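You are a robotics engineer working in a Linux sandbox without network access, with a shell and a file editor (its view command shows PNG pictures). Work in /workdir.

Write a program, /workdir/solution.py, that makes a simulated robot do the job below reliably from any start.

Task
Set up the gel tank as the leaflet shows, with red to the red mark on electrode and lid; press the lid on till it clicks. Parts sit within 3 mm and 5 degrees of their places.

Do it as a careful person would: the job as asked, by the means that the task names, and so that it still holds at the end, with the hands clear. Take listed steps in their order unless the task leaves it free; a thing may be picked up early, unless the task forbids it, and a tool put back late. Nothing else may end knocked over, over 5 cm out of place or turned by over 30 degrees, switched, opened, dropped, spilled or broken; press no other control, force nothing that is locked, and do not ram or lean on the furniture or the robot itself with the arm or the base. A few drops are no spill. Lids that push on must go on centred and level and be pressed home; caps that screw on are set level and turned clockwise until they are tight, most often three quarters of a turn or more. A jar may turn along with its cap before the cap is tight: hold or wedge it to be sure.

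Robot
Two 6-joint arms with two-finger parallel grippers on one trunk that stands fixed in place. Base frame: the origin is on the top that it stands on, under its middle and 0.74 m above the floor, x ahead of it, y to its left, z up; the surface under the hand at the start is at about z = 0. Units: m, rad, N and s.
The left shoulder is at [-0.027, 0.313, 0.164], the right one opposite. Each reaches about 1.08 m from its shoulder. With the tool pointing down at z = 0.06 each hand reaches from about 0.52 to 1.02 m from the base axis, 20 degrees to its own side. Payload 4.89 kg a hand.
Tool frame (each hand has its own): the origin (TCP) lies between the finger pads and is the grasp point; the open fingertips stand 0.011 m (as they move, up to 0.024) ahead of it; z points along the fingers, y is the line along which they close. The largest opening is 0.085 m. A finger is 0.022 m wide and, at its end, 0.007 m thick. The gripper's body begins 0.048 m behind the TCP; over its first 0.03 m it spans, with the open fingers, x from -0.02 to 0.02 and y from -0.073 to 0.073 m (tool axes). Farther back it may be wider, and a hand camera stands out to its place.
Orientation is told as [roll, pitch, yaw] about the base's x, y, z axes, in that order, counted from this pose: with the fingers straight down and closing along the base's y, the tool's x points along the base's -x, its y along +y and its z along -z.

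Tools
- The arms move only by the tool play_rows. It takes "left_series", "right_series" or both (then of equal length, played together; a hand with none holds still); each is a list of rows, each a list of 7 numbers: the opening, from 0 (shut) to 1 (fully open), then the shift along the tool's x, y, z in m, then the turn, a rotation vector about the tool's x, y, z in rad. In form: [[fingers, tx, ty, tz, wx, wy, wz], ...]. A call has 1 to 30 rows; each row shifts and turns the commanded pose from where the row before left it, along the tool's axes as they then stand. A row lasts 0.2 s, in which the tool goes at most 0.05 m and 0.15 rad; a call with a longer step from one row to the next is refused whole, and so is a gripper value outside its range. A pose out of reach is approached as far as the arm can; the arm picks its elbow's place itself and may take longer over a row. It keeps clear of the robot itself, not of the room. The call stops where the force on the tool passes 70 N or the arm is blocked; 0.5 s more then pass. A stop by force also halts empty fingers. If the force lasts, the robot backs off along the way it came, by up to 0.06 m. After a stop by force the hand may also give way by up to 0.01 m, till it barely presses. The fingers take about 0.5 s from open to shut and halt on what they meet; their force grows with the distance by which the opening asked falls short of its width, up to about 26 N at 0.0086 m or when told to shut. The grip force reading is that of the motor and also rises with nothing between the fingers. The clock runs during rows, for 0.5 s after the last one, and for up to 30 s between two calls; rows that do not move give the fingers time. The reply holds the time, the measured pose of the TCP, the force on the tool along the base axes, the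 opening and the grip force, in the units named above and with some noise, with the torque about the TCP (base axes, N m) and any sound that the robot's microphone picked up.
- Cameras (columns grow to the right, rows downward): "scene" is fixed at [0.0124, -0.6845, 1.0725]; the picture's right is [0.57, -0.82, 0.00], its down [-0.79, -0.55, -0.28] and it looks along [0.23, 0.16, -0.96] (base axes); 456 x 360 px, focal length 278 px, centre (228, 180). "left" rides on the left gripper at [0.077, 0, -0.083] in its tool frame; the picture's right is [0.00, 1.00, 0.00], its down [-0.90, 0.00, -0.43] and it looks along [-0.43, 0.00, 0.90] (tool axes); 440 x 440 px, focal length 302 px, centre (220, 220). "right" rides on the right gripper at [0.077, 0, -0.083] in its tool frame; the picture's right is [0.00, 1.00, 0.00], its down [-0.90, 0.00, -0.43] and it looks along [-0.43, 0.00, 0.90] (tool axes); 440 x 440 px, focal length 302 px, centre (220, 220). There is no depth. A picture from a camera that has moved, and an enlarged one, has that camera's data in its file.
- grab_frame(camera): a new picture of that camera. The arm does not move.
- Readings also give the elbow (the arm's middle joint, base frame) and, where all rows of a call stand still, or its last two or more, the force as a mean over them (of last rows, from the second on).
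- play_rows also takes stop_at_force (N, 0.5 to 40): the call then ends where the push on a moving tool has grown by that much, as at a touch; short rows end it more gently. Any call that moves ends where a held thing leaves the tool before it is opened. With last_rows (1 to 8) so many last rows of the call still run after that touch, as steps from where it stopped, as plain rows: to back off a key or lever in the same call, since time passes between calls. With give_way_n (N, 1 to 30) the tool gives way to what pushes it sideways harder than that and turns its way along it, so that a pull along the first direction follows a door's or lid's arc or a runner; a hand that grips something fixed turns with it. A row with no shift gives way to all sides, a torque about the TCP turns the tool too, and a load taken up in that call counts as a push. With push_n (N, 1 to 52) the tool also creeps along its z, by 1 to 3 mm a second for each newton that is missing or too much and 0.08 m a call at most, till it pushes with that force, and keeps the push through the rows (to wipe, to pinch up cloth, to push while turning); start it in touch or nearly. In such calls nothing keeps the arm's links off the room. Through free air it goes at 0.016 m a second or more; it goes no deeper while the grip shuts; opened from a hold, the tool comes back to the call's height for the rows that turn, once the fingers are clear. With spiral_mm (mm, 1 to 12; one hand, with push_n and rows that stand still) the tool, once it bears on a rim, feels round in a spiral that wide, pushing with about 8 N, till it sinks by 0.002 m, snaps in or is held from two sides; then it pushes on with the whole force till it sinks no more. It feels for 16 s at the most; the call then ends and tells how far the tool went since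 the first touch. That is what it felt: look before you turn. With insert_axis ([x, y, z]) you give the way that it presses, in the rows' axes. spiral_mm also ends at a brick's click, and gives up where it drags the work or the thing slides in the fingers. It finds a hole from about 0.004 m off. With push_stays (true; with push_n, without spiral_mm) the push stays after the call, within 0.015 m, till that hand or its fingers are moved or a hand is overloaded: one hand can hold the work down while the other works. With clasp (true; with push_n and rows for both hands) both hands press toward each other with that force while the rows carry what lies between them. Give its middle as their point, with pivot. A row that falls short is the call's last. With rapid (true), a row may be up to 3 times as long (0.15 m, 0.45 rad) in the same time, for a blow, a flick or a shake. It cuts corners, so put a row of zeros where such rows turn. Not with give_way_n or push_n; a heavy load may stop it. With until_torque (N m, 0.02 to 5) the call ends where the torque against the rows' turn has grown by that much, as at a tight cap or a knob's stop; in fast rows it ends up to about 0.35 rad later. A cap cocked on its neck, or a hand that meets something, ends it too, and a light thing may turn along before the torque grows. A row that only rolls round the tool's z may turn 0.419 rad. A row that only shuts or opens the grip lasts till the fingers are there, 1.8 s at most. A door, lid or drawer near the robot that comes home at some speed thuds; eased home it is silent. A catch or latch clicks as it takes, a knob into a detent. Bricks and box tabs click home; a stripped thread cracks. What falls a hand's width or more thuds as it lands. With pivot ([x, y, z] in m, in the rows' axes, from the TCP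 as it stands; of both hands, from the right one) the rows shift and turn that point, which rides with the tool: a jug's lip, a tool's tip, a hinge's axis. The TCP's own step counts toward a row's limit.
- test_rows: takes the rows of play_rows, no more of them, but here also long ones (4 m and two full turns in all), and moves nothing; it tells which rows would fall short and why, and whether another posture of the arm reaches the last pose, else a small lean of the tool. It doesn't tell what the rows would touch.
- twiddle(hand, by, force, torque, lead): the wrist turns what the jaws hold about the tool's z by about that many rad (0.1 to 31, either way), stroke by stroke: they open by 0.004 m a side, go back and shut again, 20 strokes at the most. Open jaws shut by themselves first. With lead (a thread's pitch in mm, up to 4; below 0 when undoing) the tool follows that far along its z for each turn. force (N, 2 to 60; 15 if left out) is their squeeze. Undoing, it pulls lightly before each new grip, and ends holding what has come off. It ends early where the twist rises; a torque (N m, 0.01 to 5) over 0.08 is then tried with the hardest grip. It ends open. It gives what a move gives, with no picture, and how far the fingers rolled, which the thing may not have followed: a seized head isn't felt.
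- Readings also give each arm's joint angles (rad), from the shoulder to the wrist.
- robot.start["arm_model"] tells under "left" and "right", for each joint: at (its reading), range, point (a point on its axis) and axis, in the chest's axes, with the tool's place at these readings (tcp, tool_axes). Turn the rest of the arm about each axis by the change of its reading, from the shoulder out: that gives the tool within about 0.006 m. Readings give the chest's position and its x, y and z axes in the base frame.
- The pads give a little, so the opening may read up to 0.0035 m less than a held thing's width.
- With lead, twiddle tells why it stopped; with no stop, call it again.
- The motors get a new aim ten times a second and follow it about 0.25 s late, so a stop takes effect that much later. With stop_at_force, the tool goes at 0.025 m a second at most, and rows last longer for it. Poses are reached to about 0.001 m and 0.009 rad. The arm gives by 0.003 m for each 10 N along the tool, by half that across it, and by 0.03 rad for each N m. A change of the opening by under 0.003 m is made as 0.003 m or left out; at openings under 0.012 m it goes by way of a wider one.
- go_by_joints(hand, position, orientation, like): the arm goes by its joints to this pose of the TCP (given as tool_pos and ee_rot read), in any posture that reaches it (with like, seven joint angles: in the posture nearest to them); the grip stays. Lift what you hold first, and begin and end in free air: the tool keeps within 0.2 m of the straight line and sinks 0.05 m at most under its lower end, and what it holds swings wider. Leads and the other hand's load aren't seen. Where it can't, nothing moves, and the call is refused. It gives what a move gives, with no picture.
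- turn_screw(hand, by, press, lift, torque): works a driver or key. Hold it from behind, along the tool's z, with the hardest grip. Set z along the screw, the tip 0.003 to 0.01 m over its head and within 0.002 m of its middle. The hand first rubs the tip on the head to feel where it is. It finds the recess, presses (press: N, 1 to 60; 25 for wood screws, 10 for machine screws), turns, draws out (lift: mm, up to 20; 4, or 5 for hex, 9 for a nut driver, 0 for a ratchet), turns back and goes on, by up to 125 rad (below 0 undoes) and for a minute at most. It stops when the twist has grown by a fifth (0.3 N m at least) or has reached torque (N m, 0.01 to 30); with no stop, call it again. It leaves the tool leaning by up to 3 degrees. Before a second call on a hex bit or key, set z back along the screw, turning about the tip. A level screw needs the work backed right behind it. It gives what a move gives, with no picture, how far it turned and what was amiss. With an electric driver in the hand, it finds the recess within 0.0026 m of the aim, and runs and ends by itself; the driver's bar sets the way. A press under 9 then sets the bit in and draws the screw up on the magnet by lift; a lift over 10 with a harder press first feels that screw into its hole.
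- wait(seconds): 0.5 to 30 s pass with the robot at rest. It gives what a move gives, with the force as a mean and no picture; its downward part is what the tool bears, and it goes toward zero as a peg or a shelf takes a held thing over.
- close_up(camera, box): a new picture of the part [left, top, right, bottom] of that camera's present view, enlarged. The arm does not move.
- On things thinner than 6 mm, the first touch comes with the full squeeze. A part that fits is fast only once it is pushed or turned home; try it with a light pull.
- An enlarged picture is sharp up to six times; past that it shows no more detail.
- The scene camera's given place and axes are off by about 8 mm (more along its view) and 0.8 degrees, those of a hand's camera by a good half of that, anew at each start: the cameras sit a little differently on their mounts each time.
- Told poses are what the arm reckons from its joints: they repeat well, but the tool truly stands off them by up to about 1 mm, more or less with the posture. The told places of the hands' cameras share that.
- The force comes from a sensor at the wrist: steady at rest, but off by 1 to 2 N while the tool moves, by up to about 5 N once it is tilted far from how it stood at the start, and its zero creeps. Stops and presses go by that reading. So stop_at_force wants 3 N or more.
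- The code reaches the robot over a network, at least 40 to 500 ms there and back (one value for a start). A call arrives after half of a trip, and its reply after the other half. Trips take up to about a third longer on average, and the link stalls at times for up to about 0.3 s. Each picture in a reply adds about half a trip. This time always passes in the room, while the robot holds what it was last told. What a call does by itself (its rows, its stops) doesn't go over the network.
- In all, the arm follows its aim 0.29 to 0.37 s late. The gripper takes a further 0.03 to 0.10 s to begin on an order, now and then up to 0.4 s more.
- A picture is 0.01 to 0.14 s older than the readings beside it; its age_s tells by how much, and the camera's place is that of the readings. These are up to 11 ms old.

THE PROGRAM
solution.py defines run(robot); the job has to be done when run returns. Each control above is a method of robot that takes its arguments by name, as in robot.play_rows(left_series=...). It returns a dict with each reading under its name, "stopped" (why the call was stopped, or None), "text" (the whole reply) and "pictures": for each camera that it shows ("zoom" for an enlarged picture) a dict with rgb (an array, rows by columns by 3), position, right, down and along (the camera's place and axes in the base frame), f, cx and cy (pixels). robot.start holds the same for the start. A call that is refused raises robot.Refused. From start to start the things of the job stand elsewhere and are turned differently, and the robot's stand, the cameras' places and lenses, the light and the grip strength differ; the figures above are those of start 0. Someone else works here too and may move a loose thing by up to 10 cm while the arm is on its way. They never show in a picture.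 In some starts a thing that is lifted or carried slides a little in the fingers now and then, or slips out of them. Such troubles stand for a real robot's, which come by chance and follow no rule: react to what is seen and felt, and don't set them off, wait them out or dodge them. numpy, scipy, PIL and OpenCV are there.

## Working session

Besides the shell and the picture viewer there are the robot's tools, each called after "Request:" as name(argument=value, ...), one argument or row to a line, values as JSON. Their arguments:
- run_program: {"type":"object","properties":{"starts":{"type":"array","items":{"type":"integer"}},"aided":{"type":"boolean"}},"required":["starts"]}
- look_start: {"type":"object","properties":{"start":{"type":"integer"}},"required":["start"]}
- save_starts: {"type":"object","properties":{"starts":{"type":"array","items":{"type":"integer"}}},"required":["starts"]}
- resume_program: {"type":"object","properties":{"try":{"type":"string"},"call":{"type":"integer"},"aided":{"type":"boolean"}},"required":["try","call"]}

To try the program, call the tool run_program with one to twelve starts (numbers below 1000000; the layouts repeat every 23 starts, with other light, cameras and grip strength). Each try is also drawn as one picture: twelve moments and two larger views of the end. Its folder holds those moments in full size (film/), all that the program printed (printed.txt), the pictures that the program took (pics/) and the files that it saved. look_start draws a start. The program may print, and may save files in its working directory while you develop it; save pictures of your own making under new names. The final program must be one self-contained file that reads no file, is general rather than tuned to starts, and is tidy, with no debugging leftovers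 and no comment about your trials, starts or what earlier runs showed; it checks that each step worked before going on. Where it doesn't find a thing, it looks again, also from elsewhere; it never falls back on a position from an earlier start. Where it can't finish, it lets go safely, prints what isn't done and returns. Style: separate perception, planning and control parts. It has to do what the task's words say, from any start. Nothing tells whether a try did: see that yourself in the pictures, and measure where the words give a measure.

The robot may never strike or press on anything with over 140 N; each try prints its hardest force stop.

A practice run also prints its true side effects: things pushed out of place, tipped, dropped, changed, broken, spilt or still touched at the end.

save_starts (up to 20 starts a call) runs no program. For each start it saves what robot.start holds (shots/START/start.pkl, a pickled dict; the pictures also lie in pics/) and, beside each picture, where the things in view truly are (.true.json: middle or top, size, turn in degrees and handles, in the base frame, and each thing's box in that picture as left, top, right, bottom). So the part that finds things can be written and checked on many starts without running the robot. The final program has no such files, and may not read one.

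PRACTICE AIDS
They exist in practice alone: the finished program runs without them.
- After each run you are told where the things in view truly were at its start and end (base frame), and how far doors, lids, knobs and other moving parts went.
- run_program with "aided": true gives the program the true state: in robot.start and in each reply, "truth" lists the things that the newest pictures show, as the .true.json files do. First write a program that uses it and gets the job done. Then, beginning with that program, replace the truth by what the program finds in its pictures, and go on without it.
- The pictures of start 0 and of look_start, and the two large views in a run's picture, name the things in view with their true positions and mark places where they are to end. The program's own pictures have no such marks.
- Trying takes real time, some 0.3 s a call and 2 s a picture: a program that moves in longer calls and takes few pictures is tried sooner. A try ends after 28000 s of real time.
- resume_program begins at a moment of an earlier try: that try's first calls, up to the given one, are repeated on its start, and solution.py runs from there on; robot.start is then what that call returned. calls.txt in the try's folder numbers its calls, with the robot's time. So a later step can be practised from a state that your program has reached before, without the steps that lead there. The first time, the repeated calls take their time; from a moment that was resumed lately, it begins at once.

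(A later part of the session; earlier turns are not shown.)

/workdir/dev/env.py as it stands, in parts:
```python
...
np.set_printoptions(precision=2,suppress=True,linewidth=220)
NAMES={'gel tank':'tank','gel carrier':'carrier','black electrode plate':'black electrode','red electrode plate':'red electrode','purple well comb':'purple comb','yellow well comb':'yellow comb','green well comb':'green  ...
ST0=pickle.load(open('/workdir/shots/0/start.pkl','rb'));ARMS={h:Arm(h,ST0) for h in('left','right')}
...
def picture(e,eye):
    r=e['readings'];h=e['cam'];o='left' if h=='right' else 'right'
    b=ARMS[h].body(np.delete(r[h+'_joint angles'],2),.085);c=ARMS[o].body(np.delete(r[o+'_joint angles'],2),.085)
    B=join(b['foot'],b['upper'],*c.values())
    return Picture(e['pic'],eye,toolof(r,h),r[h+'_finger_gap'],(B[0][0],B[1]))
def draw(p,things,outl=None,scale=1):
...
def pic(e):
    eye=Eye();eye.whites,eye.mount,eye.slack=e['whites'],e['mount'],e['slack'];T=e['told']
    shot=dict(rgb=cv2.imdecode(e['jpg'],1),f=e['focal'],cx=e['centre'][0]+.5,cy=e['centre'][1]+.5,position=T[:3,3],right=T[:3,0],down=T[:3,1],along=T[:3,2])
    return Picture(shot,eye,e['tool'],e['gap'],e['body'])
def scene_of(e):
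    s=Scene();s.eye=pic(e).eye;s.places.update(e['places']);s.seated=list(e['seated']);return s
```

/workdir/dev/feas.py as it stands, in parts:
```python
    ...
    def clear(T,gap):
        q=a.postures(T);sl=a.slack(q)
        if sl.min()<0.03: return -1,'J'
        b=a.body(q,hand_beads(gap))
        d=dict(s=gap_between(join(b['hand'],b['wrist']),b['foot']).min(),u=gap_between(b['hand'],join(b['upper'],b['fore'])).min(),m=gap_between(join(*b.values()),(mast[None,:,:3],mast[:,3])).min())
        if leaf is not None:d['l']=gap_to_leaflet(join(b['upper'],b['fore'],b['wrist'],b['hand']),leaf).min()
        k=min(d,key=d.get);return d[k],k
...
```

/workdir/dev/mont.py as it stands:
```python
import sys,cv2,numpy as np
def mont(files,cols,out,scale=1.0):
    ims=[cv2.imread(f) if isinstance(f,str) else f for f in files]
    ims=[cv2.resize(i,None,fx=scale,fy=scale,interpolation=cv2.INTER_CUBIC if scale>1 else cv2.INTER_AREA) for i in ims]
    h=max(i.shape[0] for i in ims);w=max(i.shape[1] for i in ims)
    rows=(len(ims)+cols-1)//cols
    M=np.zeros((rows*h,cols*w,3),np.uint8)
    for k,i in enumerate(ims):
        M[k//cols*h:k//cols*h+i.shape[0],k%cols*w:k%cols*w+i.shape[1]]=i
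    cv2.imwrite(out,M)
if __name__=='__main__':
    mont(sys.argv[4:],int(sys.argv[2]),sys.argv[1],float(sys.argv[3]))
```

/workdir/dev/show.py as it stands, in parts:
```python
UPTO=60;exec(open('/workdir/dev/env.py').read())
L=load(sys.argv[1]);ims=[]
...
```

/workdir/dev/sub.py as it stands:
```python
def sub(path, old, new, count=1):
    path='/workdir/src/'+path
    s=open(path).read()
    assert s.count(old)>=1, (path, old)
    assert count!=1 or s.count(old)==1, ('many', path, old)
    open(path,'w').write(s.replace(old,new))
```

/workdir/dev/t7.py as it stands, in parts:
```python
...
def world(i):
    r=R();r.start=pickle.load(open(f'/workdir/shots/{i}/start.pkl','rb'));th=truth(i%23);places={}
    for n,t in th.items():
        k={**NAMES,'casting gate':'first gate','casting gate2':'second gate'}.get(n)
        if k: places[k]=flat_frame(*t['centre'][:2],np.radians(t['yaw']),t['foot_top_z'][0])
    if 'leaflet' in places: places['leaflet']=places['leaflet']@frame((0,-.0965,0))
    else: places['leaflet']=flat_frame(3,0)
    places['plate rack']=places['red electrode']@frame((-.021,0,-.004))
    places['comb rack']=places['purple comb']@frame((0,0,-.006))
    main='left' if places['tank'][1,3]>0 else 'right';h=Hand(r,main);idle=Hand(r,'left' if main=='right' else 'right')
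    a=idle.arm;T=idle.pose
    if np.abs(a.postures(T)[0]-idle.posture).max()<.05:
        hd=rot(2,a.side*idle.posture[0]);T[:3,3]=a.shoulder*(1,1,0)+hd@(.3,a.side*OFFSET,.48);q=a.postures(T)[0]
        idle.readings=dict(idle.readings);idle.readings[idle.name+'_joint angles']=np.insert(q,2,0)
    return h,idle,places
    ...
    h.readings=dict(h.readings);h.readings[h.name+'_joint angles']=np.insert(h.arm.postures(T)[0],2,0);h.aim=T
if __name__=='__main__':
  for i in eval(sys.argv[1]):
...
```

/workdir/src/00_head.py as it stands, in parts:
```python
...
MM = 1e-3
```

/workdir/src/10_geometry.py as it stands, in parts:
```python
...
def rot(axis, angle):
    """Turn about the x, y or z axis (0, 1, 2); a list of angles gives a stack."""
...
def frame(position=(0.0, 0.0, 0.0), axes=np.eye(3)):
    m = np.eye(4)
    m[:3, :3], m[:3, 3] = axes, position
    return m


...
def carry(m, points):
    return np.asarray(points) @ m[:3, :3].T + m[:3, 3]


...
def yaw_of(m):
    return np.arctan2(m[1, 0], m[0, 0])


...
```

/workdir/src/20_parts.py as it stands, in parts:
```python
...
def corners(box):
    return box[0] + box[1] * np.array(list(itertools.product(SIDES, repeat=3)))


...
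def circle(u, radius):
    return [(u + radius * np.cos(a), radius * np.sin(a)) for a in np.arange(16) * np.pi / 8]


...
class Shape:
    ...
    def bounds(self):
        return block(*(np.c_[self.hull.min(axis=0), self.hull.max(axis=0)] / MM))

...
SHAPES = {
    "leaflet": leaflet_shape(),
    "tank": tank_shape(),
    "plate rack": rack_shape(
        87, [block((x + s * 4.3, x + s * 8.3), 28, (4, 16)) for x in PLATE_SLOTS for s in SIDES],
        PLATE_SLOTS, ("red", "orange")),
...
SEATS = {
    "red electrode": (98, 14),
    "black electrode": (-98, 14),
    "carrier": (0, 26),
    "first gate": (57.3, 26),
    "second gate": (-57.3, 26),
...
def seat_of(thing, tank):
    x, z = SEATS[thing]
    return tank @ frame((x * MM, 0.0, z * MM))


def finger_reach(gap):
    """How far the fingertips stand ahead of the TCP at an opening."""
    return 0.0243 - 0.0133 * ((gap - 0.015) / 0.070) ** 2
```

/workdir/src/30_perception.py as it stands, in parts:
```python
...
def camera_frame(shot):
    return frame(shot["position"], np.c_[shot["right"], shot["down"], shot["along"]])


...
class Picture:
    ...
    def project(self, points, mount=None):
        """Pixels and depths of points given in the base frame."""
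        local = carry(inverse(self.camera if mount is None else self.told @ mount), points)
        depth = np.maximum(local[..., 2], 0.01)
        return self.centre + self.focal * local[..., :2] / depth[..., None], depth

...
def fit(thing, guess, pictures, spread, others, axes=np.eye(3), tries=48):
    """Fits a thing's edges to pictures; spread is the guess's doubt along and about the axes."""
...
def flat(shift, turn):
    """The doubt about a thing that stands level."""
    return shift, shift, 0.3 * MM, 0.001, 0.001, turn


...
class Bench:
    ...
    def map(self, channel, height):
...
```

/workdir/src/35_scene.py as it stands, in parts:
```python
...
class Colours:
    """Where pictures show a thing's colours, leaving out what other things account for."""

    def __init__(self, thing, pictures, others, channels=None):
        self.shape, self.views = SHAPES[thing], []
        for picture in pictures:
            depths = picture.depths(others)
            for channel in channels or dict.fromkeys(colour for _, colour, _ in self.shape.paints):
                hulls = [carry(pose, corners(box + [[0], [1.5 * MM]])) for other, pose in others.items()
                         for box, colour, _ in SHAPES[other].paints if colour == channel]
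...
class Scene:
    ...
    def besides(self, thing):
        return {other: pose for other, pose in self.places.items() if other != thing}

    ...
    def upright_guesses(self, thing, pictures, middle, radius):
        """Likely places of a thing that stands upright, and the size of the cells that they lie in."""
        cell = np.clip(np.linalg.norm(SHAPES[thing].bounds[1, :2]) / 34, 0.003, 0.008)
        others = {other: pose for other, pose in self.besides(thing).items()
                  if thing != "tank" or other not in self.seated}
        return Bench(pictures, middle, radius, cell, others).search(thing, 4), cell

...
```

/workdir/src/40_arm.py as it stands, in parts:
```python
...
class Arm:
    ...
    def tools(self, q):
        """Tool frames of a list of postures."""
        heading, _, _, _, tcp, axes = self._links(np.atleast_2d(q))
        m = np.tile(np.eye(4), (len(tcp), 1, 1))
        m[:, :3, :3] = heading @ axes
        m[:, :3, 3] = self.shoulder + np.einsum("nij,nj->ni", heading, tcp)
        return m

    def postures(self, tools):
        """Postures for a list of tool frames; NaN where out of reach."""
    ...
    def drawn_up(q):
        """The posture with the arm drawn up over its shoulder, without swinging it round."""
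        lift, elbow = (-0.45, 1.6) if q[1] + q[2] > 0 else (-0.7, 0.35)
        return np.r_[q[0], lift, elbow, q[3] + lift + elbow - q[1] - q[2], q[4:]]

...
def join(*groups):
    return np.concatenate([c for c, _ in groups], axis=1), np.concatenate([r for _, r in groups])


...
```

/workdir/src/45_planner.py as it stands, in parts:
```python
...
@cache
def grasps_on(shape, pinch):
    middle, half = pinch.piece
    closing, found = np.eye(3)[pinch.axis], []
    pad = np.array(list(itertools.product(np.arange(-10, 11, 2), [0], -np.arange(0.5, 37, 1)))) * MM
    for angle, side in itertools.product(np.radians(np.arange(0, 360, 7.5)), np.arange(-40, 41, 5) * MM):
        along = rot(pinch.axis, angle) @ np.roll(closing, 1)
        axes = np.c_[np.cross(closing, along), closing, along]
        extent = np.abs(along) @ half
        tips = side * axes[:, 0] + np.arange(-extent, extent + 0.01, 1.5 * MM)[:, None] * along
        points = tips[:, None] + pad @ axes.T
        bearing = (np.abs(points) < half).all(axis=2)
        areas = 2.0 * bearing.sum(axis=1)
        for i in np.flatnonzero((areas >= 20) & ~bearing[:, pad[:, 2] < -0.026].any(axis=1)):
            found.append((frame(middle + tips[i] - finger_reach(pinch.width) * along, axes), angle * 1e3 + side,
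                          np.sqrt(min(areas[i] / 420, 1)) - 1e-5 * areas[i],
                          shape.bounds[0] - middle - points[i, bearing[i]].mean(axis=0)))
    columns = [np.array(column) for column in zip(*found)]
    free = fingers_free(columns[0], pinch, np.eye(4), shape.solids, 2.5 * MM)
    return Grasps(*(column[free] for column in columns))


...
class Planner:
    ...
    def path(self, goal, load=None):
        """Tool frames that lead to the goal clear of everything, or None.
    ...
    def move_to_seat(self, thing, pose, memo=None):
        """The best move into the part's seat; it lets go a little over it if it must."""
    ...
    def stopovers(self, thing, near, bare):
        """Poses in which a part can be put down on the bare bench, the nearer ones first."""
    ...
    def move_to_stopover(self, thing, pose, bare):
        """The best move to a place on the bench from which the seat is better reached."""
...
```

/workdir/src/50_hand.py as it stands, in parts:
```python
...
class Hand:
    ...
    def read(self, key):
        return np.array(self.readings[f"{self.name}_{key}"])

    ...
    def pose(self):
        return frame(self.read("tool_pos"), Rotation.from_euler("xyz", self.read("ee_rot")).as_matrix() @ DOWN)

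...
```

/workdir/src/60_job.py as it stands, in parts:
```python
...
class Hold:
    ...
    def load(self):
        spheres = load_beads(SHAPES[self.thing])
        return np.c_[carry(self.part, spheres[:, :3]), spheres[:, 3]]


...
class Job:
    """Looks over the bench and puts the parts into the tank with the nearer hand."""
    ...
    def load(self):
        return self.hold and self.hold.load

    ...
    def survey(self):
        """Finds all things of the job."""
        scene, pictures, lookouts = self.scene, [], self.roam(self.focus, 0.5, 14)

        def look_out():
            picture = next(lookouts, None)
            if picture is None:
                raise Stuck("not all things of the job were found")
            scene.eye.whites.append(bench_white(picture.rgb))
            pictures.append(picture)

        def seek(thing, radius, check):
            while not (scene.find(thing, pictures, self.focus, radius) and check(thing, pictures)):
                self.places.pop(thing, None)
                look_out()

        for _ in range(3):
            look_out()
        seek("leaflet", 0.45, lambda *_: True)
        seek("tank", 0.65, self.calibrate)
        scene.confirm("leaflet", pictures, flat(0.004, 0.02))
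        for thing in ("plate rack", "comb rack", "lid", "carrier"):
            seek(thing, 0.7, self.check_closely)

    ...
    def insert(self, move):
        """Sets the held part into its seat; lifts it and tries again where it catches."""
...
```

```bash
cd /workdir; for s in 1 9 12; do echo "=== $s"; grep -v " pic " runs/014_start$s/trace.txt | sed -n '/install red/,$p' | cut -c1-190 | grep -E "install|STOP|!!|direct|hunt|heard|thud|END|cpu|accept.*tilt (8|9|[1-7][0-9])" | head -60; done
```

```text
=== 1
  64.5 > install red electrode #27
  64.5   = direct True pinch 0 merit 0.070 drop 0.0 tilt 0/0 tip [ 0.  0. 37.]
  92.2      #42 play_rows STOP stopped in row 17 (left hand): the force on the tool changed by as much as was asked; the commanded pose now l  F [ 0.4 -0.2  1.5] gap 0.0079
 101.5 > install black electrode #46
 101.5   = direct True pinch 0 merit 0.070 drop 0.0 tilt 0/0 tip [ 0.  0. 37.]
 129.2      #61 play_rows STOP stopped in row 17 (left hand): the force on the tool changed by as much as was asked; the commanded pose now l  F [0.3 0.1 1.8] gap 0.0079
 138.7 > install carrier #65
 138.7   = direct True pinch 0 merit 0.068 drop 0.0 tilt 0/0 tip [-0.  0. 24.]
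 163.7      #79 play_rows STOP stopped in row 14 (left hand): the force on the tool changed by as much as was asked; the commanded pose now l  F [ 0.3 -0.1  1. ] gap 0.0562
 172.4 > install first gate #83
 172.4   = direct True pinch 0 merit 0.070 drop 0.0 tilt 0/0 tip [ 0.   0.  22.5]
 199.3      #98 play_rows STOP stopped in row 17 (left hand): the force on the tool changed by as much as was asked; the commanded pose now l  F [0.8 0.2 1.6] gap 0.0061
 208.6 > install second gate #102
 208.6   = direct True pinch 0 merit 0.070 drop 0.0 tilt 0/0 tip [ 0.  -5.  22.5]
 224.7     #110 play_rows STOP stopped in row 5 (left hand): the held thing left the tool; the commanded pose is now the measured one  F [ 0.4  0.5 -0.1] gap 0.0
 226.6   !! Setback the second gate slipped out of the fingers
 232.8   > hunt second gate #114
 243.9   = direct True pinch 0 merit 0.071 drop 0.0 tilt 0/0 tip [ 0.  -5.  22.5]
 269.1      #135 play_rows STOP stopped in row 17 (left hand): the force on the tool changed by as much as was asked; the commanded pose now l  F [ 0.6 -0.1  0.8] gap 0.0061
 278.4 > install purple comb #139
 278.4   = direct True pinch 0 merit 0.071 drop 0.0 tilt 0/0 tip [ 0.  -0.  21.5]
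 296.4     #148 play_rows STOP stopped in row 8 (left hand): the held thing left the tool; the commanded pose is now the measured one thud F [ 0.4  0.3 -0.2] gap 0.0
 299.0   !! Setback the purple comb slipped out of the fingers
 304.7   > hunt purple comb #152
 304.7    accept purple comb 0.83/139 moved 62.3mm 102.7deg err [ 1.3 -0.8  1.2] yaw -141.7/51.0 tilt 92.1/90
 315.8   accept purple comb 0.78/184 moved 1.4mm 0.6deg err [ 1.4 -0.2  0.1] yaw -145.2/51.0 tilt 91.4/90
 315.8   accept purple comb 0.78/184 moved 0.7mm 1.5deg err [ 1.3 -0.3 -0.1] yaw -174.2/51.0 tilt 90.0/90
 329.1   = direct False pinch 1 merit 0.038 drop 0.0 tilt 0/0 tip [-0.5  0.  33.2]
 338.6   accept purple comb 0.79/77 moved 0.3mm 0.2deg err [ 1.6 -0.6 -0.1] yaw -163.2/51.0 tilt 90.0/90
 357.7      #177 play_rows STOP stopped in row 12 (left hand): the force on the tool changed by as much as was asked; the commanded pose now l  F [0.6 0.5 0.7] gap 0.0562
 366.1  accept purple comb 0.80/77 moved 1.9mm 0.5deg err [ 1.2  0.1 -0.4] yaw -127.5/54.0 tilt 90.4/90
 378.5   = direct False pinch 1 merit 0.037 drop 0.0 tilt 0/0 tip [-0.5  0.  33.2]
 389.4   accept purple comb 0.80/77 moved 0.3mm 0.0deg err [ 1.5 -0.  -0.3] yaw -127.5/54.0 tilt 90.4/90
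 399.0     #193 play_rows STOP stopped in row 1 (left hand): the held thing left the tool; the commanded pose is now the measured one  F [0.5 0.5 1.3] gap 0.0
 404.4   !! Setback the fingers missed the purple comb
 410.5   > hunt purple comb #199
 410.5    accept purple comb 0.86/129 moved 32.5mm 179.7deg err [ 0.2 -0.6  0.7] yaw -2.9/55.0 tilt 90.2/90
 421.1   accept purple comb 0.76/226 moved 0.7mm 0.6deg err [ 0.4 -0.2 -0.1] yaw 44.1/55.0 tilt 90.7/90
 421.1   accept purple comb 0.75/226 moved 0.4mm 0.8deg err [ 0.3 -0.6  0.1] yaw 7.8/55.0 tilt 90.0/90
 432.9   = direct False pinch 1 merit 0.039 drop 0.0 tilt 0/0 tip [ 2.   0.  33.2]
 444.0   accept purple comb 0.82/77 moved 0.3mm 0.1deg err [ 0.6 -0.6  0.1] yaw 42.0/55.0 tilt 90.0/90
 463.0      #224 play_rows STOP stopped in row 12 (left hand): the force on the tool changed by as much as was asked; the commanded pose now l  F [0.9 0.4 1.3] gap 0.0562
 471.3  accept purple comb 0.82/77 moved 1.9mm 0.7deg err [ 1.5  0.1 -0.3] yaw 43.3/38.0 tilt 90.7/90
 483.7   = direct False pinch 1 merit 0.037 drop 0.0 tilt 1/0 tip [ 0.5  0.  33.2]
 494.2   accept purple comb 0.82/77 moved 0.2mm 0.0deg err [ 1.7  0.  -0.2] yaw 43.3/38.0 tilt 90.7/90
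 513.4      #247 play_rows STOP stopped in row 12 (left hand): the force on the tool changed by as much as was asked; the commanded pose now l  F [0.8 0.4 1.7] gap 0.0562
 522.2  accept purple comb 0.84/77 moved 0.8mm 0.4deg err [ 0.7 -0.7  0.1] yaw 31.7/39.0 tilt 90.3/90
 536.5   = direct False pinch 1 merit 0.039 drop 0.0 tilt 0/0 tip [ 2.   0.  33.2]
 549.0   accept purple comb 0.85/77 moved 0.1mm 0.0deg err [ 0.7 -0.6  0.1] yaw 31.7/39.0 tilt 90.3/90
 567.9      #270 play_rows STOP stopped in row 12 (left hand): the force on the tool changed by as much as was asked; the commanded pose now l  F [0.5 0.3 1.9] gap 0.0562
 576.2  accept purple comb 0.85/77 moved 0.7mm 0.1deg err [ 0.9 -0.2  0.1] yaw 141.7/37.0 tilt 90.0/90
 588.1   = direct False pinch 1 merit 0.039 drop 0.0 tilt 0/0 tip [ 2.   0.  33.2]
 598.8   accept purple comb 0.98/62 moved 0.5mm 0.1deg err [ 0.8 -0.6  0.1] yaw 142.8/37.0 tilt 90.0/90
 616.5      #292 play_rows STOP stopped in row 12 (left hand): the force on the tool changed by as much as was asked; the commanded pose now l  F [ 0.4 -0.1  0.8] gap 0.0562
 624.8  accept purple comb 0.99/62 moved 1.1mm 0.5deg err [ 0.9 -0.3 -0.1] yaw -137.2/32.0 tilt 89.5/90
 624.8  !! Stuck the purple comb could not be put in
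 628.4 END [('tank', [0.0, 0.0, 24.0], 0.0, 0), ('carrier', [-1.0, 1.0, 44.0], 0.0, 0), ('black electrode', [-98.0, 0.0, 48.0], 0.0, 0), ('red electrode', [98.0, -1.0, 48.0], 0.0, 0), ('gate
 628.4 cpu 85 calls 298 pics 82
=== 9
  71.3 > install red electrode #30
  71.3   = direct True pinch 0 merit 0.069 drop 0.0 tilt 0/0 tip [ 0.  0. 37.]
  96.6      #45 play_rows STOP stopped in row 17 (left hand): the force on the tool changed by as much as was asked; the commanded pose now l  F [0.2 0.  0.8] gap 0.0081
 105.0 > install black electrode #49
 105.0   = direct True pinch 0 merit 0.069 drop 0.0 tilt 0/0 tip [ 0.  0. 37.]
 130.0      #64 play_rows STOP stopped in row 16 (left hand): the force on the tool changed by as much as was asked; the commanded pose now l  F [ 0.6 -0.1  1.2] gap 0.0081
 138.3 > install carrier #68
 138.3   = direct True pinch 0 merit 0.059 drop 0.0 tilt 15/15 tip [ 2.8  0.  26.9]
 164.9      #82 play_rows STOP stopped in row 13 (left hand): the force on the tool changed by as much as was asked; the commanded pose now l  F [-0.2 -0.4  1.4] gap 0.056
 172.5 > install first gate #86
 172.5   = direct True pinch 0 merit 0.071 drop 0.0 tilt 0/0 tip [ 0.   0.  22.5]
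 186.9     #95 play_rows STOP stopped in row 9 (left hand): the held thing left the tool; the commanded pose is now the measured one thud F [ 0.2 -0.4 -0.1] gap 0.0
 189.3   !! Setback the first gate slipped out of the fingers
 194.3   > hunt first gate #99
 194.3    accept first gate 0.95/146 moved 56.8mm 98.7deg err [ 1.7  0.9 -1.3] yaw 8.5/48.0 tilt 89.3/90
 203.9   accept first gate 0.83/222 moved 1.8mm 1.1deg err [2.2 0.7 0.6] yaw 64.0/48.0 tilt 88.8/90
 203.9   accept first gate 0.82/222 moved 1.0mm 1.3deg err [2.  0.8 1.2] yaw 11.6/48.0 tilt 90.0/90
 215.4   = direct False pinch 1 merit 0.018 drop 0.0 tilt 30/60 tip [-2.3  0.  19.7]
 244.6   accept first gate 0.78/85 moved 1.0mm 0.2deg err [1.8 1.6 1.3] yaw -132.7/48.0 tilt 90.0/90
 262.9      #123 play_rows STOP stopped in row 12 (left hand): the force on the tool changed by as much as was asked; the commanded pose now l  F [ 1.8 -1.3  1.5] gap 0.056
 270.5  accept first gate 0.98/91 moved 1.3mm 1.3deg err [2.3 2.2 0.7] yaw -124.0/-124.0 tilt 178.7/180
 270.5   = direct True pinch 0 merit 0.072 drop 0.0 tilt 1/0 tip [ 0.  -0.  19.5]
 278.3   accept first gate 0.97/47 moved 1.5mm 0.0deg err [2.  0.7 0.6] yaw -124.0/-124.0 tilt 178.7/180
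 297.0      #142 play_rows STOP stopped in row 17 (left hand): the force on the tool changed by as much as was asked; the commanded pose now l  F [-0.1  0.2  1. ] gap 0.006
 305.5  accept first gate 0.99/44 moved 1.8mm 0.6deg err [ 0.9  1.3 -0.1] yaw -17.6/-18.0 tilt 179.5/180
 305.5 > install second gate #146
 305.5   = direct True pinch 0 merit 0.070 drop 0.0 tilt 0/0 tip [ 0.   0.  22.5]
 327.4      #161 play_rows STOP stopped in row 18 (left hand): the force on the tool changed by as much as was asked; the commanded pose now l  F [-0.3 -0.5  0.3] gap 0.006
 336.1 > install purple comb #165
 336.1   = direct True pinch 0 merit 0.072 drop 0.0 tilt 0/0 tip [ 0.  -0.  18.5]
 358.3      #180 play_rows STOP stopped in row 16 (left hand): the force on the tool changed by as much as was asked; the commanded pose now l  F [-0.1  0.2  1.2] gap 0.0048
 366.5 > install yellow comb #184
 366.5   = direct True pinch 0 merit 0.072 drop 0.0 tilt 0/0 tip [ 0.  -0.  18.5]
 388.0      #199 play_rows STOP stopped in row 19 (left hand): the force on the tool changed by as much as was asked; the commanded pose now l  F [0.5 0.3 1.1] gap 0.0048
 396.9 > install green comb #203
 396.9   = direct True pinch 0 merit 0.070 drop 0.0 tilt 0/0 tip [ 0. -0. 29.]
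 419.9      #218 play_rows STOP stopped in row 19 (left hand): the force on the tool changed by as much as was asked; the commanded pose now l  F [-0.1  0.1  1. ] gap 0.0048
 433.9  accept first gate 0.68/108 moved 0.9mm 0.4deg err [ 1.   1.7 -0.6] yaw -17.3/-18.0 tilt 179.3/180
 433.9 > install lid #226
 433.9   = direct True pinch 0 merit 0.060 drop 0.0 tilt 15/15 tip [ 4.1  0.  51. ]
 458.1      #240 play_rows STOP stopped in row 18 (left hand): the force on the tool changed by as much as was asked; the commanded pose now l  F [0.  0.6 1.2] gap 0.014
 475.9 END [('tank', [0.0, -0.0, 24.0], 0.0, 0), ('carrier', [0.0, -0.0, 44.0], 0.0, 0), ('black electrode', [-97.0, 0.0, 48.0], 0.0, 0), ('red electrode', [99.0, -0.0, 48.0], 0.0, 0), ('gat
 475.9 cpu 64 calls 251 pics 61
=== 12
  81.6 > install red electrode #32
  81.6   = direct True pinch 0 merit 0.069 drop 0.0 tilt 0/0 tip [ 0.  0. 37.]
 107.0      #47 play_rows STOP stopped in row 16 (left hand): the force on the tool changed by as much as was asked; the commanded pose now l  F [ 0.2 -0.2  0.6] gap 0.008
 115.1 > install black electrode #51
 115.1   = direct True pinch 0 merit 0.070 drop 0.0 tilt 0/0 tip [ 0.  0. 37.]
 138.5      #66 play_rows STOP stopped in row 17 (left hand): the force on the tool changed by as much as was asked; the commanded pose now l  F [ 0.  -0.1  1.1] gap 0.008
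 146.8 > install carrier #70
 146.8   = direct True pinch 0 merit 0.068 drop 0.0 tilt 0/0 tip [-0.  0. 24.]
 169.1      #84 play_rows STOP stopped in row 13 (left hand): the force on the tool changed by as much as was asked; the commanded pose now l  F [0.3 0.  0.2] gap 0.056
 176.6 > install first gate #88
 176.6   = direct True pinch 0 merit 0.071 drop 0.0 tilt 0/0 tip [ 0.   0.  22.5]
 189.1     #96 play_rows STOP stopped in row 5 (left hand): the held thing left the tool; the commanded pose is now the measured one  F [-0.1  0.3 -1. ] gap 0.0
 190.8   !! Setback the first gate slipped out of the fingers
 196.0   > hunt first gate #100
 205.0   = direct True pinch 0 merit 0.070 drop 0.0 tilt 1/0 tip [ 0.   0.  22.5]
 216.6     #114 play_rows STOP stopped in row 5 (left hand): the held thing left the tool; the commanded pose is now the measured one  F [ 0.2 -0.1 -0.5] gap 0.0
 218.2   !! Setback the first gate slipped out of the fingers
 223.4   > hunt first gate #118
 232.4   = direct True pinch 0 merit 0.070 drop 0.0 tilt 1/0 tip [ 0.   0.  22.5]
 252.5      #138 play_rows STOP stopped in row 17 (left hand): the force on the tool changed by as much as was asked; the commanded pose now l  F [-0.1  0.6  1.1] gap 0.006
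 260.8 > install second gate #142
 260.8   = direct True pinch 0 merit 0.071 drop 0.0 tilt 0/0 tip [ 0.   0.  22.5]
 285.3      #157 play_rows STOP stopped in row 16 (left hand): the force on the tool changed by as much as was asked; the commanded pose now l  F [-0.7  0.1  1.1] gap 0.006
 293.4 > install purple comb #161
 293.4   = direct True pinch 0 merit 0.072 drop 0.0 tilt 0/0 tip [ 0.  -0.  21.5]
 317.1      #176 play_rows STOP stopped in row 17 (left hand): the force on the tool changed by as much as was asked; the commanded pose now l  F [ 0.  -0.3  1.4] gap 0.0048
 325.4 > install yellow comb #180
 325.4   = direct True pinch 0 merit 0.072 drop 0.0 tilt 0/0 tip [ 0.  -0.  21.5]
 341.1     #189 play_rows STOP stopped in row 13 (left hand): the held thing left the tool; the commanded pose is now the measured one thud F [ 0.9  0.4 -0.3] gap 0.0
 344.3   !! Setback the yellow comb slipped out of the fingers
 349.6   > hunt yellow comb #193
 349.6    accept yellow comb 0.81/124 moved 71.0mm 154.1deg err [ 0.2 -0.2 -0.4] yaw -48.6/-38.0 tilt 92.0/90
 358.7   accept yellow comb 0.82/210 moved 1.3mm 1.9deg err [-0.  -0.7 -0.8] yaw -95.3/-38.0 tilt 90.1/90
 358.7   accept yellow comb 0.81/210 moved 0.1mm 0.2deg err [-0.1 -0.7 -0.6] yaw -84.3/-38.0 tilt 90.0/90
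 368.4   = direct False pinch 1 merit 0.038 drop 0.0 tilt 0/0 tip [ 0.5  0.  33.2]
 377.4   accept yellow comb 0.98/62 moved 0.3mm 0.0deg err [ 0.  -0.4 -0.6] yaw -116.1/-38.0 tilt 90.0/90
 392.5      #218 play_rows STOP stopped in row 12 (left hand): the force on the tool changed by as much as was asked; the commanded pose now l  F [0.1 0.3 0.8] gap 0.056
 399.8  accept yellow comb 0.99/62 moved 1.4mm 0.6deg err [-0.2 -0.3 -0.9] yaw -179.5/-21.0 tilt 89.6/90
 410.3   = direct False pinch 1 merit 0.038 drop 0.0 tilt 0/0 tip [ 0.5  0.  33.2]
 419.3   accept yellow comb 0.99/62 moved 0.1mm 0.0deg err [-0.3 -0.3 -0.9] yaw -179.6/-21.0 tilt 89.6/90
 434.9      #241 play_rows STOP stopped in row 12 (left hand): the force on the tool changed by as much as was asked; the commanded pose now l  F [0.5 0.1 1.2] gap 0.056
 442.2  accept yellow comb 0.99/62 moved 1.0mm 0.4deg err [ 0.1 -0.5 -0.8] yaw 140.4/-46.0 tilt 89.6/90
 450.6   = direct False pinch 1 merit 0.038 drop 0.0 tilt 0/0 tip [ 0.5  0.  33.2]
 460.2   accept yellow comb 0.99/62 moved 0.1mm 0.0deg err [ 0.1 -0.7 -0.7] yaw 140.4/-46.0 tilt 89.6/90
 475.7      #264 play_rows STOP stopped in row 12 (left hand): the force on the tool changed by as much as was asked; the commanded pose now l  F [0.  0.  1.1] gap 0.056
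 483.0  accept yellow comb 0.99/62 moved 1.4mm 0.5deg err [-0.2 -0.8 -0.8] yaw 155.3/-44.0 tilt 89.5/90
 498.8   = direct False pinch 1 merit 0.038 drop 0.0 tilt 1/0 tip [ 0.5  0.  33.2]
 507.9   accept yellow comb 0.85/77 moved 0.6mm 0.3deg err [-0.7 -1.  -0.8] yaw 155.0/-44.0 tilt 89.5/90
 524.6      #288 play_rows STOP stopped in row 12 (left hand): the force on the tool changed by as much as was asked; the commanded pose now l  F [0.5 0.  1.4] gap 0.056
 532.0  accept yellow comb 0.87/77 moved 0.7mm 0.7deg err [-0.8 -1.3 -0.3] yaw -35.6/-38.0 tilt 90.7/90
 542.8   = direct False pinch 1 merit 0.037 drop 0.0 tilt 1/0 tip [ 0.5  0.  33.2]
 554.1   accept yellow comb 0.86/77 moved 0.1mm 0.0deg err [-0.8 -1.5 -0.3] yaw -35.6/-38.0 tilt 90.7/90
 562.6     #304 play_rows STOP stopped in row 5 (left hand): the held thing left the tool; the commanded pose is now the measured one  F [ 0.4 -0.2 -0.1] gap 0.0
 564.3   !! Setback the yellow comb slipped out of the fingers
 569.0   > hunt yellow comb #308
 569.0    accept yellow comb 0.88/134 moved 67.8mm 147.8deg err [-0.5 -0.4 -1.4] yaw 23.6/-42.0 tilt 91.5/90
 578.2   accept yellow comb 0.84/195 moved 1.2mm 4.1deg err [-1.4 -0.5 -0.5] yaw 116.7/-42.0 tilt 89.5/90
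 578.2   accept yellow comb 0.81/214 moved 0.4mm 0.6deg err [-1.4 -0.5 -0.3] yaw 139.8/-42.0 tilt 90.0/90
 591.7   = direct False pinch 1 merit 0.038 drop 0.0 tilt 0/0 tip [-0.5  0.  33.2]
 601.2   accept yellow comb 0.89/77 moved 0.6mm 0.1deg err [-0.8 -0.4 -0.3] yaw 150.5/-42.0 tilt 90.0/90
```

```bash
cd /workdir; export OMP_NUM_THREADS=1 OPENBLAS_NUM_THREADS=1; grep -n "" runs/014_start1/trace.txt | sed -n '/ 378.5/,/ 432.9/p' | cut -c1-220; cat dev/logs.py | head -30; sed -n 185,200p runs/014_start1/calls.txt | cut -c1-260
```

```text
179: 378.5   pic 50 roam
180: 378.5   = direct False pinch 1 merit 0.037 drop 0.0 tilt 0/0 tip [-0.5  0.  33.2]
181: 378.5  > take purple comb #185
182: 389.4   pic 51 take
183: 389.4   accept purple comb 0.80/77 moved 0.3mm 0.0deg err [ 1.5 -0.  -0.3] yaw -127.5/54.0 tilt 90.4/90
184: 399.0     #193 play_rows STOP stopped in row 1 (left hand): the held thing left the tool; the commanded pose is now the measured one  F [0.5 0.5 1.3] gap 0.0
185: 404.4   !! Setback the fingers missed the purple comb
186: 404.4  > put_back #195
187: 404.4  > search_for purple comb #195
188: 407.3   pic 52 look
189: 410.5   pic 53 look
190: 410.5   > hunt purple comb #199
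191: 410.5    accept purple comb 0.86/129 moved 32.5mm 179.7deg err [ 0.2 -0.6  0.7] yaw -2.9/55.0 tilt 90.2/90
192: 410.5    = True
193: 414.8   pic 54 look
194: 417.6   pic 55 look
195: 421.1   pic 56 look
196: 421.1   accept purple comb 0.76/226 moved 0.7mm 0.6deg err [ 0.4 -0.2 -0.1] yaw 44.1/55.0 tilt 90.7/90
197: 421.1   accept purple comb 0.75/226 moved 0.4mm 0.8deg err [ 0.3 -0.6  0.1] yaw 7.8/55.0 tilt 90.0/90
198: 421.1  NOT SEATED purple comb [  65.4 -109.7  -51.5]
199: 421.1  > plan purple comb #205
200: 429.5   pic 57 roam
201: 432.9   pic 58 roam
import pickle,glob,os
def load(run):
    return pickle.load(open(f'/workdir/runs/{run}/log.pkl','rb'))
RUNS=[os.path.basename(os.path.dirname(f)) for f in sorted(glob.glob('/workdir/runs/01[01]_*/log.pkl'),key=lambda s:int(s.split('start')[1].split('/')[0]))]
185 378.9 s grab_frame
186 389.4 s play_rows
187 389.7 s close_up
188 391.2 s play_rows
189 394.3 s play_rows
190 395.5 s play_rows
191 397.1 s play_rows
192 399.0 s play_rows
193 400.5 s play_rows
194 402.4 s play_rows
195 404.4 s play_rows
196 407.3 s play_rows
197 407.7 s close_up
198 410.5 s play_rows
199 410.9 s close_up
200 414.8 s play_rows
```

```bash
cd /workdir; export OMP_NUM_THREADS=1 OPENBLAS_NUM_THREADS=1; cp -r src old/src_ctx5 2>/dev/null; python3 - <<'E'
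import sys;sys.path.insert(0,'dev')
from sub import sub
sub('45_planner.py','''@cache
def grasps_on(shape, pinch):
    middle, half = pinch.piece
    closing, found = np.eye(3)[pinch.axis], []
    pad = np.array(list(itertools.product(np.arange(-10, 11, 2), [0], -np.arange(0.5, 37, 1)))) * MM
    for angle, side in itertools.product(np.radians(np.arange(0, 360, 7.5)), np.arange(-40, 41, 5) * MM):
        along = rot(pinch.axis, angle) @ np.roll(closing, 1)
        axes = np.c_[np.cross(closing, along), closing, along]
        extent = np.abs(along) @ half
        tips = side * axes[:, 0] + np.arange(-extent, extent + 0.01, 1.5 * MM)[:, None] * along
        points = tips[:, None] + pad @ axes.T
        bearing = (np.abs(points) < half).all(axis=2)
        areas = 2.0 * bearing.sum(axis=1)
        for i in np.flatnonzero((areas >= 20) & ~bearing[:, pad[:, 2] < -0.026].any(axis=1)):
            found.append((frame(middle + tips[i] - finger_reach(pinch.width) * along, axes), angle * 1e3 + side,
                          np.sqrt(min(areas[i] / 420, 1)) - 1e-5 * areas[i],
                          shape.bounds[0] - middle - points[i, bearing[i]].mean(axis=0)))
''','''def fingertip_places(pinch, axes):
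    """Families of places, from the piece's middle, for fingertips that are turned like the axes."""
    half, (across, _, along) = pinch.piece[1], axes.T
    extent, thin = np.abs(along) @ half, half.argmin()
    for side in np.arange(-40, 41, 5) * MM:
        yield side * across + np.arange(-extent, extent + 0.01, 1.5 * MM)[:, None] * along
    if thin != pinch.axis and abs(along[thin]) > 0.45:
        # A plate that lies on its face leaves room only for the fingertips' lower corners.
        down, long = np.eye(3)[thin] * np.sign(along[thin]), 3 - thin - pinch.axis
        corner = 11 * MM * across * np.sign(np.round(across @ down, 6))
        for place in np.arange(-half[long] + 1.5 * MM, half[long], 2 * MM):
            yield [(half[thin] - MM) * down + place * np.eye(3)[long] - corner]


@cache
def grasps_on(shape, pinch):
    middle, half = pinch.piece
    closing, found = np.eye(3)[pinch.axis], []
    pad = np.array(list(itertools.product(np.arange(-10.5, 11), [0], -np.arange(0.5, 28)))) * MM
    for angle in np.radians(np.arange(0, 360, 7.5)):
        along = rot(pinch.axis, angle) @ np.roll(closing, 1)
        axes = np.c_[np.cross(closing, along), closing, along]
        for tips in map(np.array, fingertip_places(pinch, axes)):
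            points, family = tips[:, None] + pad @ axes.T, len(found)
            bearing = (np.abs(points) < half).all(axis=2)
            areas = bearing.sum(axis=1)
            for i in np.flatnonzero((areas >= 13) & ~bearing[:, pad[:, 2] < -0.026].any(axis=1)):
                found.append((frame(middle + tips[i] - finger_reach(pinch.width) * along, axes), family,
                              np.sqrt(min(areas[i] / 420, 1)) - 1e-5 * areas[i],
                              shape.bounds[0] - middle - points[i, bearing[i]].mean(axis=0)))
''')
E
cat > dev/t8.py <<'E'
# offline: planner on parts that lie on the bench, in scenes logged by real runs
UPTO=60;exec(open('/workdir/dev/env.py').read())
class R: pass
def put(h,q):
    h.readings=dict(h.readings);h.readings[h.name+'_joint angles']=np.insert(q,2,0);h.aim=h.arm.tools(q)[0]
def world(run,thing):
    L=load(run);i=int(run.split('start')[1]);r=R();r.start=pickle.load(open(f'/workdir/shots/{i}/start.pkl','rb'));job=Job(r)
    put(job.idle,job.idle.arm.drawn_up(job.idle.posture))
    e=[e for e in L if e['tag'].startswith('take')][0];job.places.update(e['places']);put(job.hand,job.hand.arm.postures(e['tool'])[0])
    for t in SEATS:
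        if t==thing: break
        job.places[t]=seat_of(t,job.places['tank'])
    return job
def describe(thing,pose,m):
    if not m: return 'NONE'
    sh=SHAPES[thing];tl=lambda T:np.degrees(np.arccos(-(T@m.grasp)[2,2].clip(-1,1)))
    return '#%d m%.0f d%.0f t%.0f/%.0f'%(sh.pinches.index(m.pinch),m.merit*1e3,m.drop*1e3,tl(pose),tl(m.goal))
if __name__=='__main__':
  rs=np.random.default_rng(int(sys.argv[3]) if len(sys.argv)>3 else 0)
  for run in eval(sys.argv[1]):
    for thing in eval(sys.argv[2]):
        job=world(run,thing);pl=job.planner;P=job.places;sh=SHAPES[thing];out=[]
        a,b=P[thing][:3,3],P['tank'][:3,3]
        for k in range(3):
            t0=time.time();c=pl.stopovers(thing,a+(b-a)*rs.uniform(0,1),lambda p:np.ones(len(p),bool));c=[p for p in c if abs(p[2,2])<.5];pose=c[rs.integers(8)];P[thing]=pose
            m=pl.move_to_seat(thing,pose);s=describe(thing,pose,m)
            if not m:
                m=pl.move_to_stopover(thing,pose,lambda p:np.linalg.norm(p[:,:2]-pose[:2,3],axis=1)<.3);s='VIA '+describe(thing,pose,m)
                if m: s+=' -> '+describe(thing,m.goal,pl.move_to_seat(thing,m.goal))
            out.append(s+' (%.0fs)'%(time.time()-t0))
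        print(run,thing,' | '.join(out),flush=True)
E
time python3 dev/t8.py "['014_start1','014_start12','014_start0']" "['purple comb','yellow comb','green comb']"
```

```text
014_start1 purple comb VIA #1 m38 d0 t0/0 -> #1 m-2 d8 t45/45 (19s) | #1 m-2 d4 t52/38 (2s) | #1 m-3 d8 t38/53 (4s)
014_start1 yellow comb #1 m-14 d4 t52/38 (4s) | VIA #1 m38 d0 t0/0 -> #1 m3 d4 t52/38 (17s) | VIA #1 m38 d0 t0/0 -> #1 m-2 d8 t45/45 (18s)
014_start1 green comb #1 m-10 d8 t38/53 (6s) | #1 m3 d4 t52/38 (3s) | VIA #1 m38 d0 t0/0 -> #1 m-2 d8 t45/45 (17s)
014_start12 purple comb #1 m-4 d4 t52/37 (2s) | #1 m-11 d8 t38/52 (3s) | VIA #1 m39 d0 t0/0 -> #1 m-10 d8 t38/52 (16s)
014_start12 yellow comb #1 m-5 d4 t52/37 (3s) | VIA #1 m34 d0 t8/8 -> #1 m-4 d4 t52/37 (16s) | #1 m-11 d8 t38/52 (4s)
014_start12 green comb #1 m-0 d4 t52/38 (2s) | VIA #1 m38 d0 t0/0 -> #1 m-10 d8 t38/52 (17s) | #1 m-11 d8 t38/52 (4s)
014_start0 purple comb VIA #1 m38 d0 t0/0 -> #1 m-2 d8 t38/52 (18s) | #1 m-3 d8 t45/45 (4s) | VIA #1 m37 d0 t0/0 -> #1 m-2 d8 t45/45 (16s)
014_start0 yellow comb VIA #1 m37 d0 t0/0 -> #1 m3 d4 t52/37 (16s) | #1 m-3 d8 t45/45 (4s) | #1 m3 d4 t52/37 (3s)
014_start0 green comb #1 m-32 d4 t52/37 (3s) | #1 m3 d4 t52/37 (3s) | VIA #1 m38 d0 t0/0 -> #1 m-2 d8 t38/52 (19s)
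real	4m4.061s
user	4m1.959s
sys	0m1.968s
```

```bash
cd /workdir; export OMP_NUM_THREADS=1 OPENBLAS_NUM_THREADS=1; cat > dev/t9.py <<'E'
# offline: candidates of the survey, true and false
UPTO=60;exec(open('/workdir/dev/env.py').read())
for run in eval(sys.argv[1]):
    L=load(run);i=int(run.split('start')[1]);st=pickle.load(open(f'/workdir/shots/{i}/start.pkl','rb'))
    cam=camera_frame(st['pictures']['scene']);focus=cam[:3,3]-cam[:3,2]*cam[2,3]/cam[2,2]
    T={}
    for e in L[:25]:
        for t in e['truth']:
            if t['name'] in NAMES and t['name']!='gel tank leaflet': T.setdefault(NAMES[t['name']],np.array(t['centre']))
    tk=[e for e in L if e['tag'].startswith('take')];final=(tk[0] if tk else L[-1])['places']
    for k in('plate rack','comb rack','leaflet'):
        if k in final: T[k]=final[k][:3,3]
    first=[e for e in L if e['tag'].startswith('roam')][:3]
    def report(thing,es,e,known,radius):
        s=scene_of(e);s.places.clear();s.places.update({k:final[k] for k in known if k in final});P=[pic(x) for x in es]
        for p in P: p.eye=s.eye
        g,cell=s.upright_guesses(thing,P,focus,radius);out=[]
        for sc,pose in g[:3]:
            f=fit(thing,pose,P,flat(1.3*cell,.04),s.besides(thing));ok=thing in T and np.linalg.norm((f.pose[:3,3]-T[thing])[:2])<.03
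            out.append('%s%.0f/%.2f'%('*' if ok else ' ',sc,f.support))
        print(run,'%-10s'%thing,'%2d'%SHAPES[thing].enough,' '.join(out),flush=True)
    e=L[3] if len(L)>3 else L[-1]
    report('leaflet',first,e,[],.45);report('tank',first,e,['leaflet'],.65)
    cal=[k for k,x in enumerate(L) if x['slack']<.005]
    if cal:
        known=['leaflet','tank']
        for th in("plate rack","comb rack","lid","carrier"):
            report(th,L[:cal[0]],L[cal[0]],known,.7);known.append(th)
E
(python3 dev/t9.py "['014_start%d'%i for i in (0,1,2,4,5,6)]" > /tmp/a.txt &  python3 dev/t9.py "['014_start%d'%i for i in (7,8,9,10,11,12)]+['013_start3']" > /tmp/b.txt; wait); cat /tmp/a.txt /tmp/b.txt | sort -s -k2,2
```

```text
014_start0 carrier    30 *45/0.70 *37/0.47 *35/0.46
014_start1 carrier    30 *47/0.70 *37/0.42 *37/0.46
014_start2 carrier    30 *46/0.70  36/0.46 *36/0.37
014_start4 carrier    30  14/0.11  13/0.04  13/0.10
014_start5 carrier    30 *48/0.72 *38/0.51 *36/0.53
014_start7 carrier    30 *34/0.57 *30/0.38  26/0.34
014_start8 carrier    30 *47/0.74 *38/0.51 *37/0.42
014_start9 carrier    30  14/0.13  14/0.11  13/0.10
014_start10 carrier    30 *34/0.73 *30/0.44 *24/0.57
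014_start11 carrier    30 *45/0.56 *35/0.35 *32/0.35
014_start12 carrier    30 *48/0.76 *37/0.52 *36/0.49
013_start3 carrier    30 *30/0.66  27/0.32 *26/0.39
014_start0 comb rack  17 *22/0.76  16/0.48 *15/0.22
014_start1 comb rack  17 *22/0.82 *14/0.26 *12/0.26
014_start2 comb rack  17 *21/0.78 *14/0.32 *13/0.18
014_start4 comb rack  17 *22/0.84 *13/0.28  12/0.34
014_start5 comb rack  17 *22/0.77 *18/0.43 *16/0.37
014_start7 comb rack  17 *22/0.82 *16/0.32  14/0.23
014_start8 comb rack  17 *22/0.87 *13/0.27  12/0.25
014_start9 comb rack  17 *21/0.87 *12/0.28  11/0.35
014_start10 comb rack  17 *21/0.82 *14/0.24 *13/0.31
014_start11 comb rack  17 *22/0.81  16/0.46 *15/0.17
014_start12 comb rack  17 *22/0.81 *16/0.26  14/0.41
013_start3 comb rack  17 *22/0.82 *16/0.24 *15/0.23
014_start0 leaflet    12 *18/0.52  13/0.00  11/0.18
014_start1 leaflet    12 *18/0.68  13/0.12  13/0.12
014_start2 leaflet    12 *18/0.38  14/0.12  11/0.22
014_start4 leaflet    12 *19/0.81  15/0.25  12/0.59
014_start5 leaflet    12 *16/0.68  12/0.10  12/0.15
014_start6 leaflet    12 *15/0.37  10/0.08  10/0.24
014_start7 leaflet    12 *15/0.39  11/0.11  10/0.05
014_start8 leaflet    12 *17/0.86  13/0.23  11/0.08
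014_start9 leaflet    12 *13/0.68  13/0.12  11/0.54
014_start10 leaflet    12 *19/0.39  13/0.15  12/0.57
014_start11 leaflet    12 *17/0.53  11/0.16  11/0.06
014_start12 leaflet    12 *12/0.92  10/0.74  10/0.07
013_start3 leaflet    12 *18/0.50  13/0.14  11/0.10
014_start0 lid        20 *27/0.66  16/0.12  14/0.18
014_start1 lid        20 *28/0.66  13/0.26  12/0.20
014_start2 lid        20 *28/0.69  15/0.16  15/0.13
014_start4 lid        20 *29/0.70  16/0.15  12/0.24
014_start5 lid        20  14/0.15  12/0.17  12/0.20
014_start7 lid        20 *29/0.61  14/0.24  13/0.12
014_start8 lid        20 *29/0.71  14/0.15  13/0.28
014_start9 lid        20 *28/0.73  15/0.21  12/0.25
014_start10 lid        20 *27/0.86  15/0.10  15/0.06
014_start11 lid        20 *29/0.67  14/0.18  13/0.25
014_start12 lid        20 *19/0.81  15/0.17  15/0.18
013_start3 lid        20 *28/0.69  13/0.21  12/0.21
014_start0 plate rack 17 *24/0.85  18/0.45 *14/0.33
014_start1 plate rack 17 *23/0.75  17/0.41 *16/0.21
014_start2 plate rack 17 *22/0.87  16/0.37  14/0.23
014_start4 plate rack 17 *22/0.79  18/0.46  15/0.10
014_start5 plate rack 17 *23/0.76  18/0.44 *18/0.20
014_start7 plate rack 17 *23/0.80  19/0.42 *15/0.21
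014_start8 plate rack 17 *23/0.76  17/0.38 *16/0.24
014_start9 plate rack 17 *23/0.73  17/0.35 *16/0.30
014_start10 plate rack 17 *23/0.83  18/0.43 *15/0.24
014_start11 plate rack 17 *23/0.74  18/0.39 *15/0.26
014_start12 plate rack 17 *23/0.75  17/0.34 *15/0.27
013_start3 plate rack 17 *23/0.79 *19/0.46  16/0.41
014_start0 tank       12 *24/0.70  15/0.16  14/0.12
014_start1 tank       12 *22/0.70  11/0.39  11/0.13
014_start2 tank       12 *20/0.86  12/0.16  11/0.09
014_start4 tank       12 *20/0.87 *11/0.62  11/0.07
014_start5 tank       12 *18/0.86  13/0.15  11/0.10
014_start6 tank       12 *21/0.54  12/0.38  10/0.08
014_start7 tank       12 *22/0.67 *12/0.42  12/0.12
014_start8 tank       12 *22/0.84  11/0.11  11/0.09
014_start9 tank       12 *24/0.71  12/0.11  12/0.49
014_start10 tank       12 *19/0.69  12/0.19  12/0.10
014_start11 tank       12 *25/0.74  12/0.15  12/0.12
014_start12 tank       12 *25/0.60  13/0.19  13/0.09
013_start3 tank       12 *24/0.57  16/0.14  11/0.09
```

```bash
cd /workdir; export OMP_NUM_THREADS=1 OPENBLAS_NUM_THREADS=1; cat > dev/t10.py <<'E'
UPTO=60;exec(open('/workdir/dev/env.py').read())
ims=[]
for run in eval(sys.argv[1]):
    L=load(run);i=int(run.split('start')[1]);st=pickle.load(open(f'/workdir/shots/{i}/start.pkl','rb'))
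    cam=camera_frame(st['pictures']['scene']);focus=cam[:3,3]-cam[:3,2]*cam[2,3]/cam[2,2]
    es=[e for e in L if e['tag'].startswith('roam')][:3];s=scene_of(L[3]);s.places.clear();P=[pic(x) for x in es]
    for p in P: p.eye=s.eye
    g,cell=s.upright_guesses('leaflet',P,focus,.45);F=[fit('leaflet',pose,P,flat(1.3*cell,.04),{}) for sc,pose in g[:3]]
    tr=[t for e in es for t in e['truth'] if t['name']=='gel tank leaflet'][:1]
    print(run,focus,[(t['centre'],t['yaw']) for t in tr],[('%.0f %.2f/%d'%(sc,f.support,f.count),carry(f.pose,(0,.0965,0))[:2].round(3).tolist(),round(np.degrees(yaw_of(f.pose)))) for (sc,_),f in zip(g,F)])
    for p in P:
        im=draw(p,{'leaflet':F[0].pose})
        for f,c in zip(F[1:2],[(255,0,255)]):
            for q in p.project(carry(f.pose,SHAPES['leaflet'].edges[:,:3]))[0]: cv2.circle(im,tuple(q.clip(-999,999).astype(int)),1,c,-1)
        ims.append(im)
mont(ims,3,'/workdir/dev/m.png')
E
python3 dev/t10.py "['014_start%d'%i for i in (10,6,2)]"
```

```text
014_start10 [ 0.49 -0.38  0.  ] [([0.589, -0.491, 0.133], -91.0)] [('19 0.39/139', [0.585, -0.494], -91), ('13 0.15/50', [0.542, -0.489], 69), ('12 0.57/50', [0.702, -0.514], 89)]
014_start6 [ 0.37 -0.65  0.  ] [([0.56, -0.436, 0.133], -84.0)] [('15 0.37/112', [0.555, -0.441], -83), ('10 0.08/100', [0.444, -0.61], 44), ('10 0.24/101', [0.674, -0.533], 6)]
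014_start2 [ 0.54 -0.5   0.  ] [([0.574, -0.457, 0.133], -93.0)] [('18 0.38/146', [0.575, -0.453], -93), ('14 0.12/129', [0.573, -0.452], 86), ('11 0.22/93', [0.456, -0.56], -2)]
```

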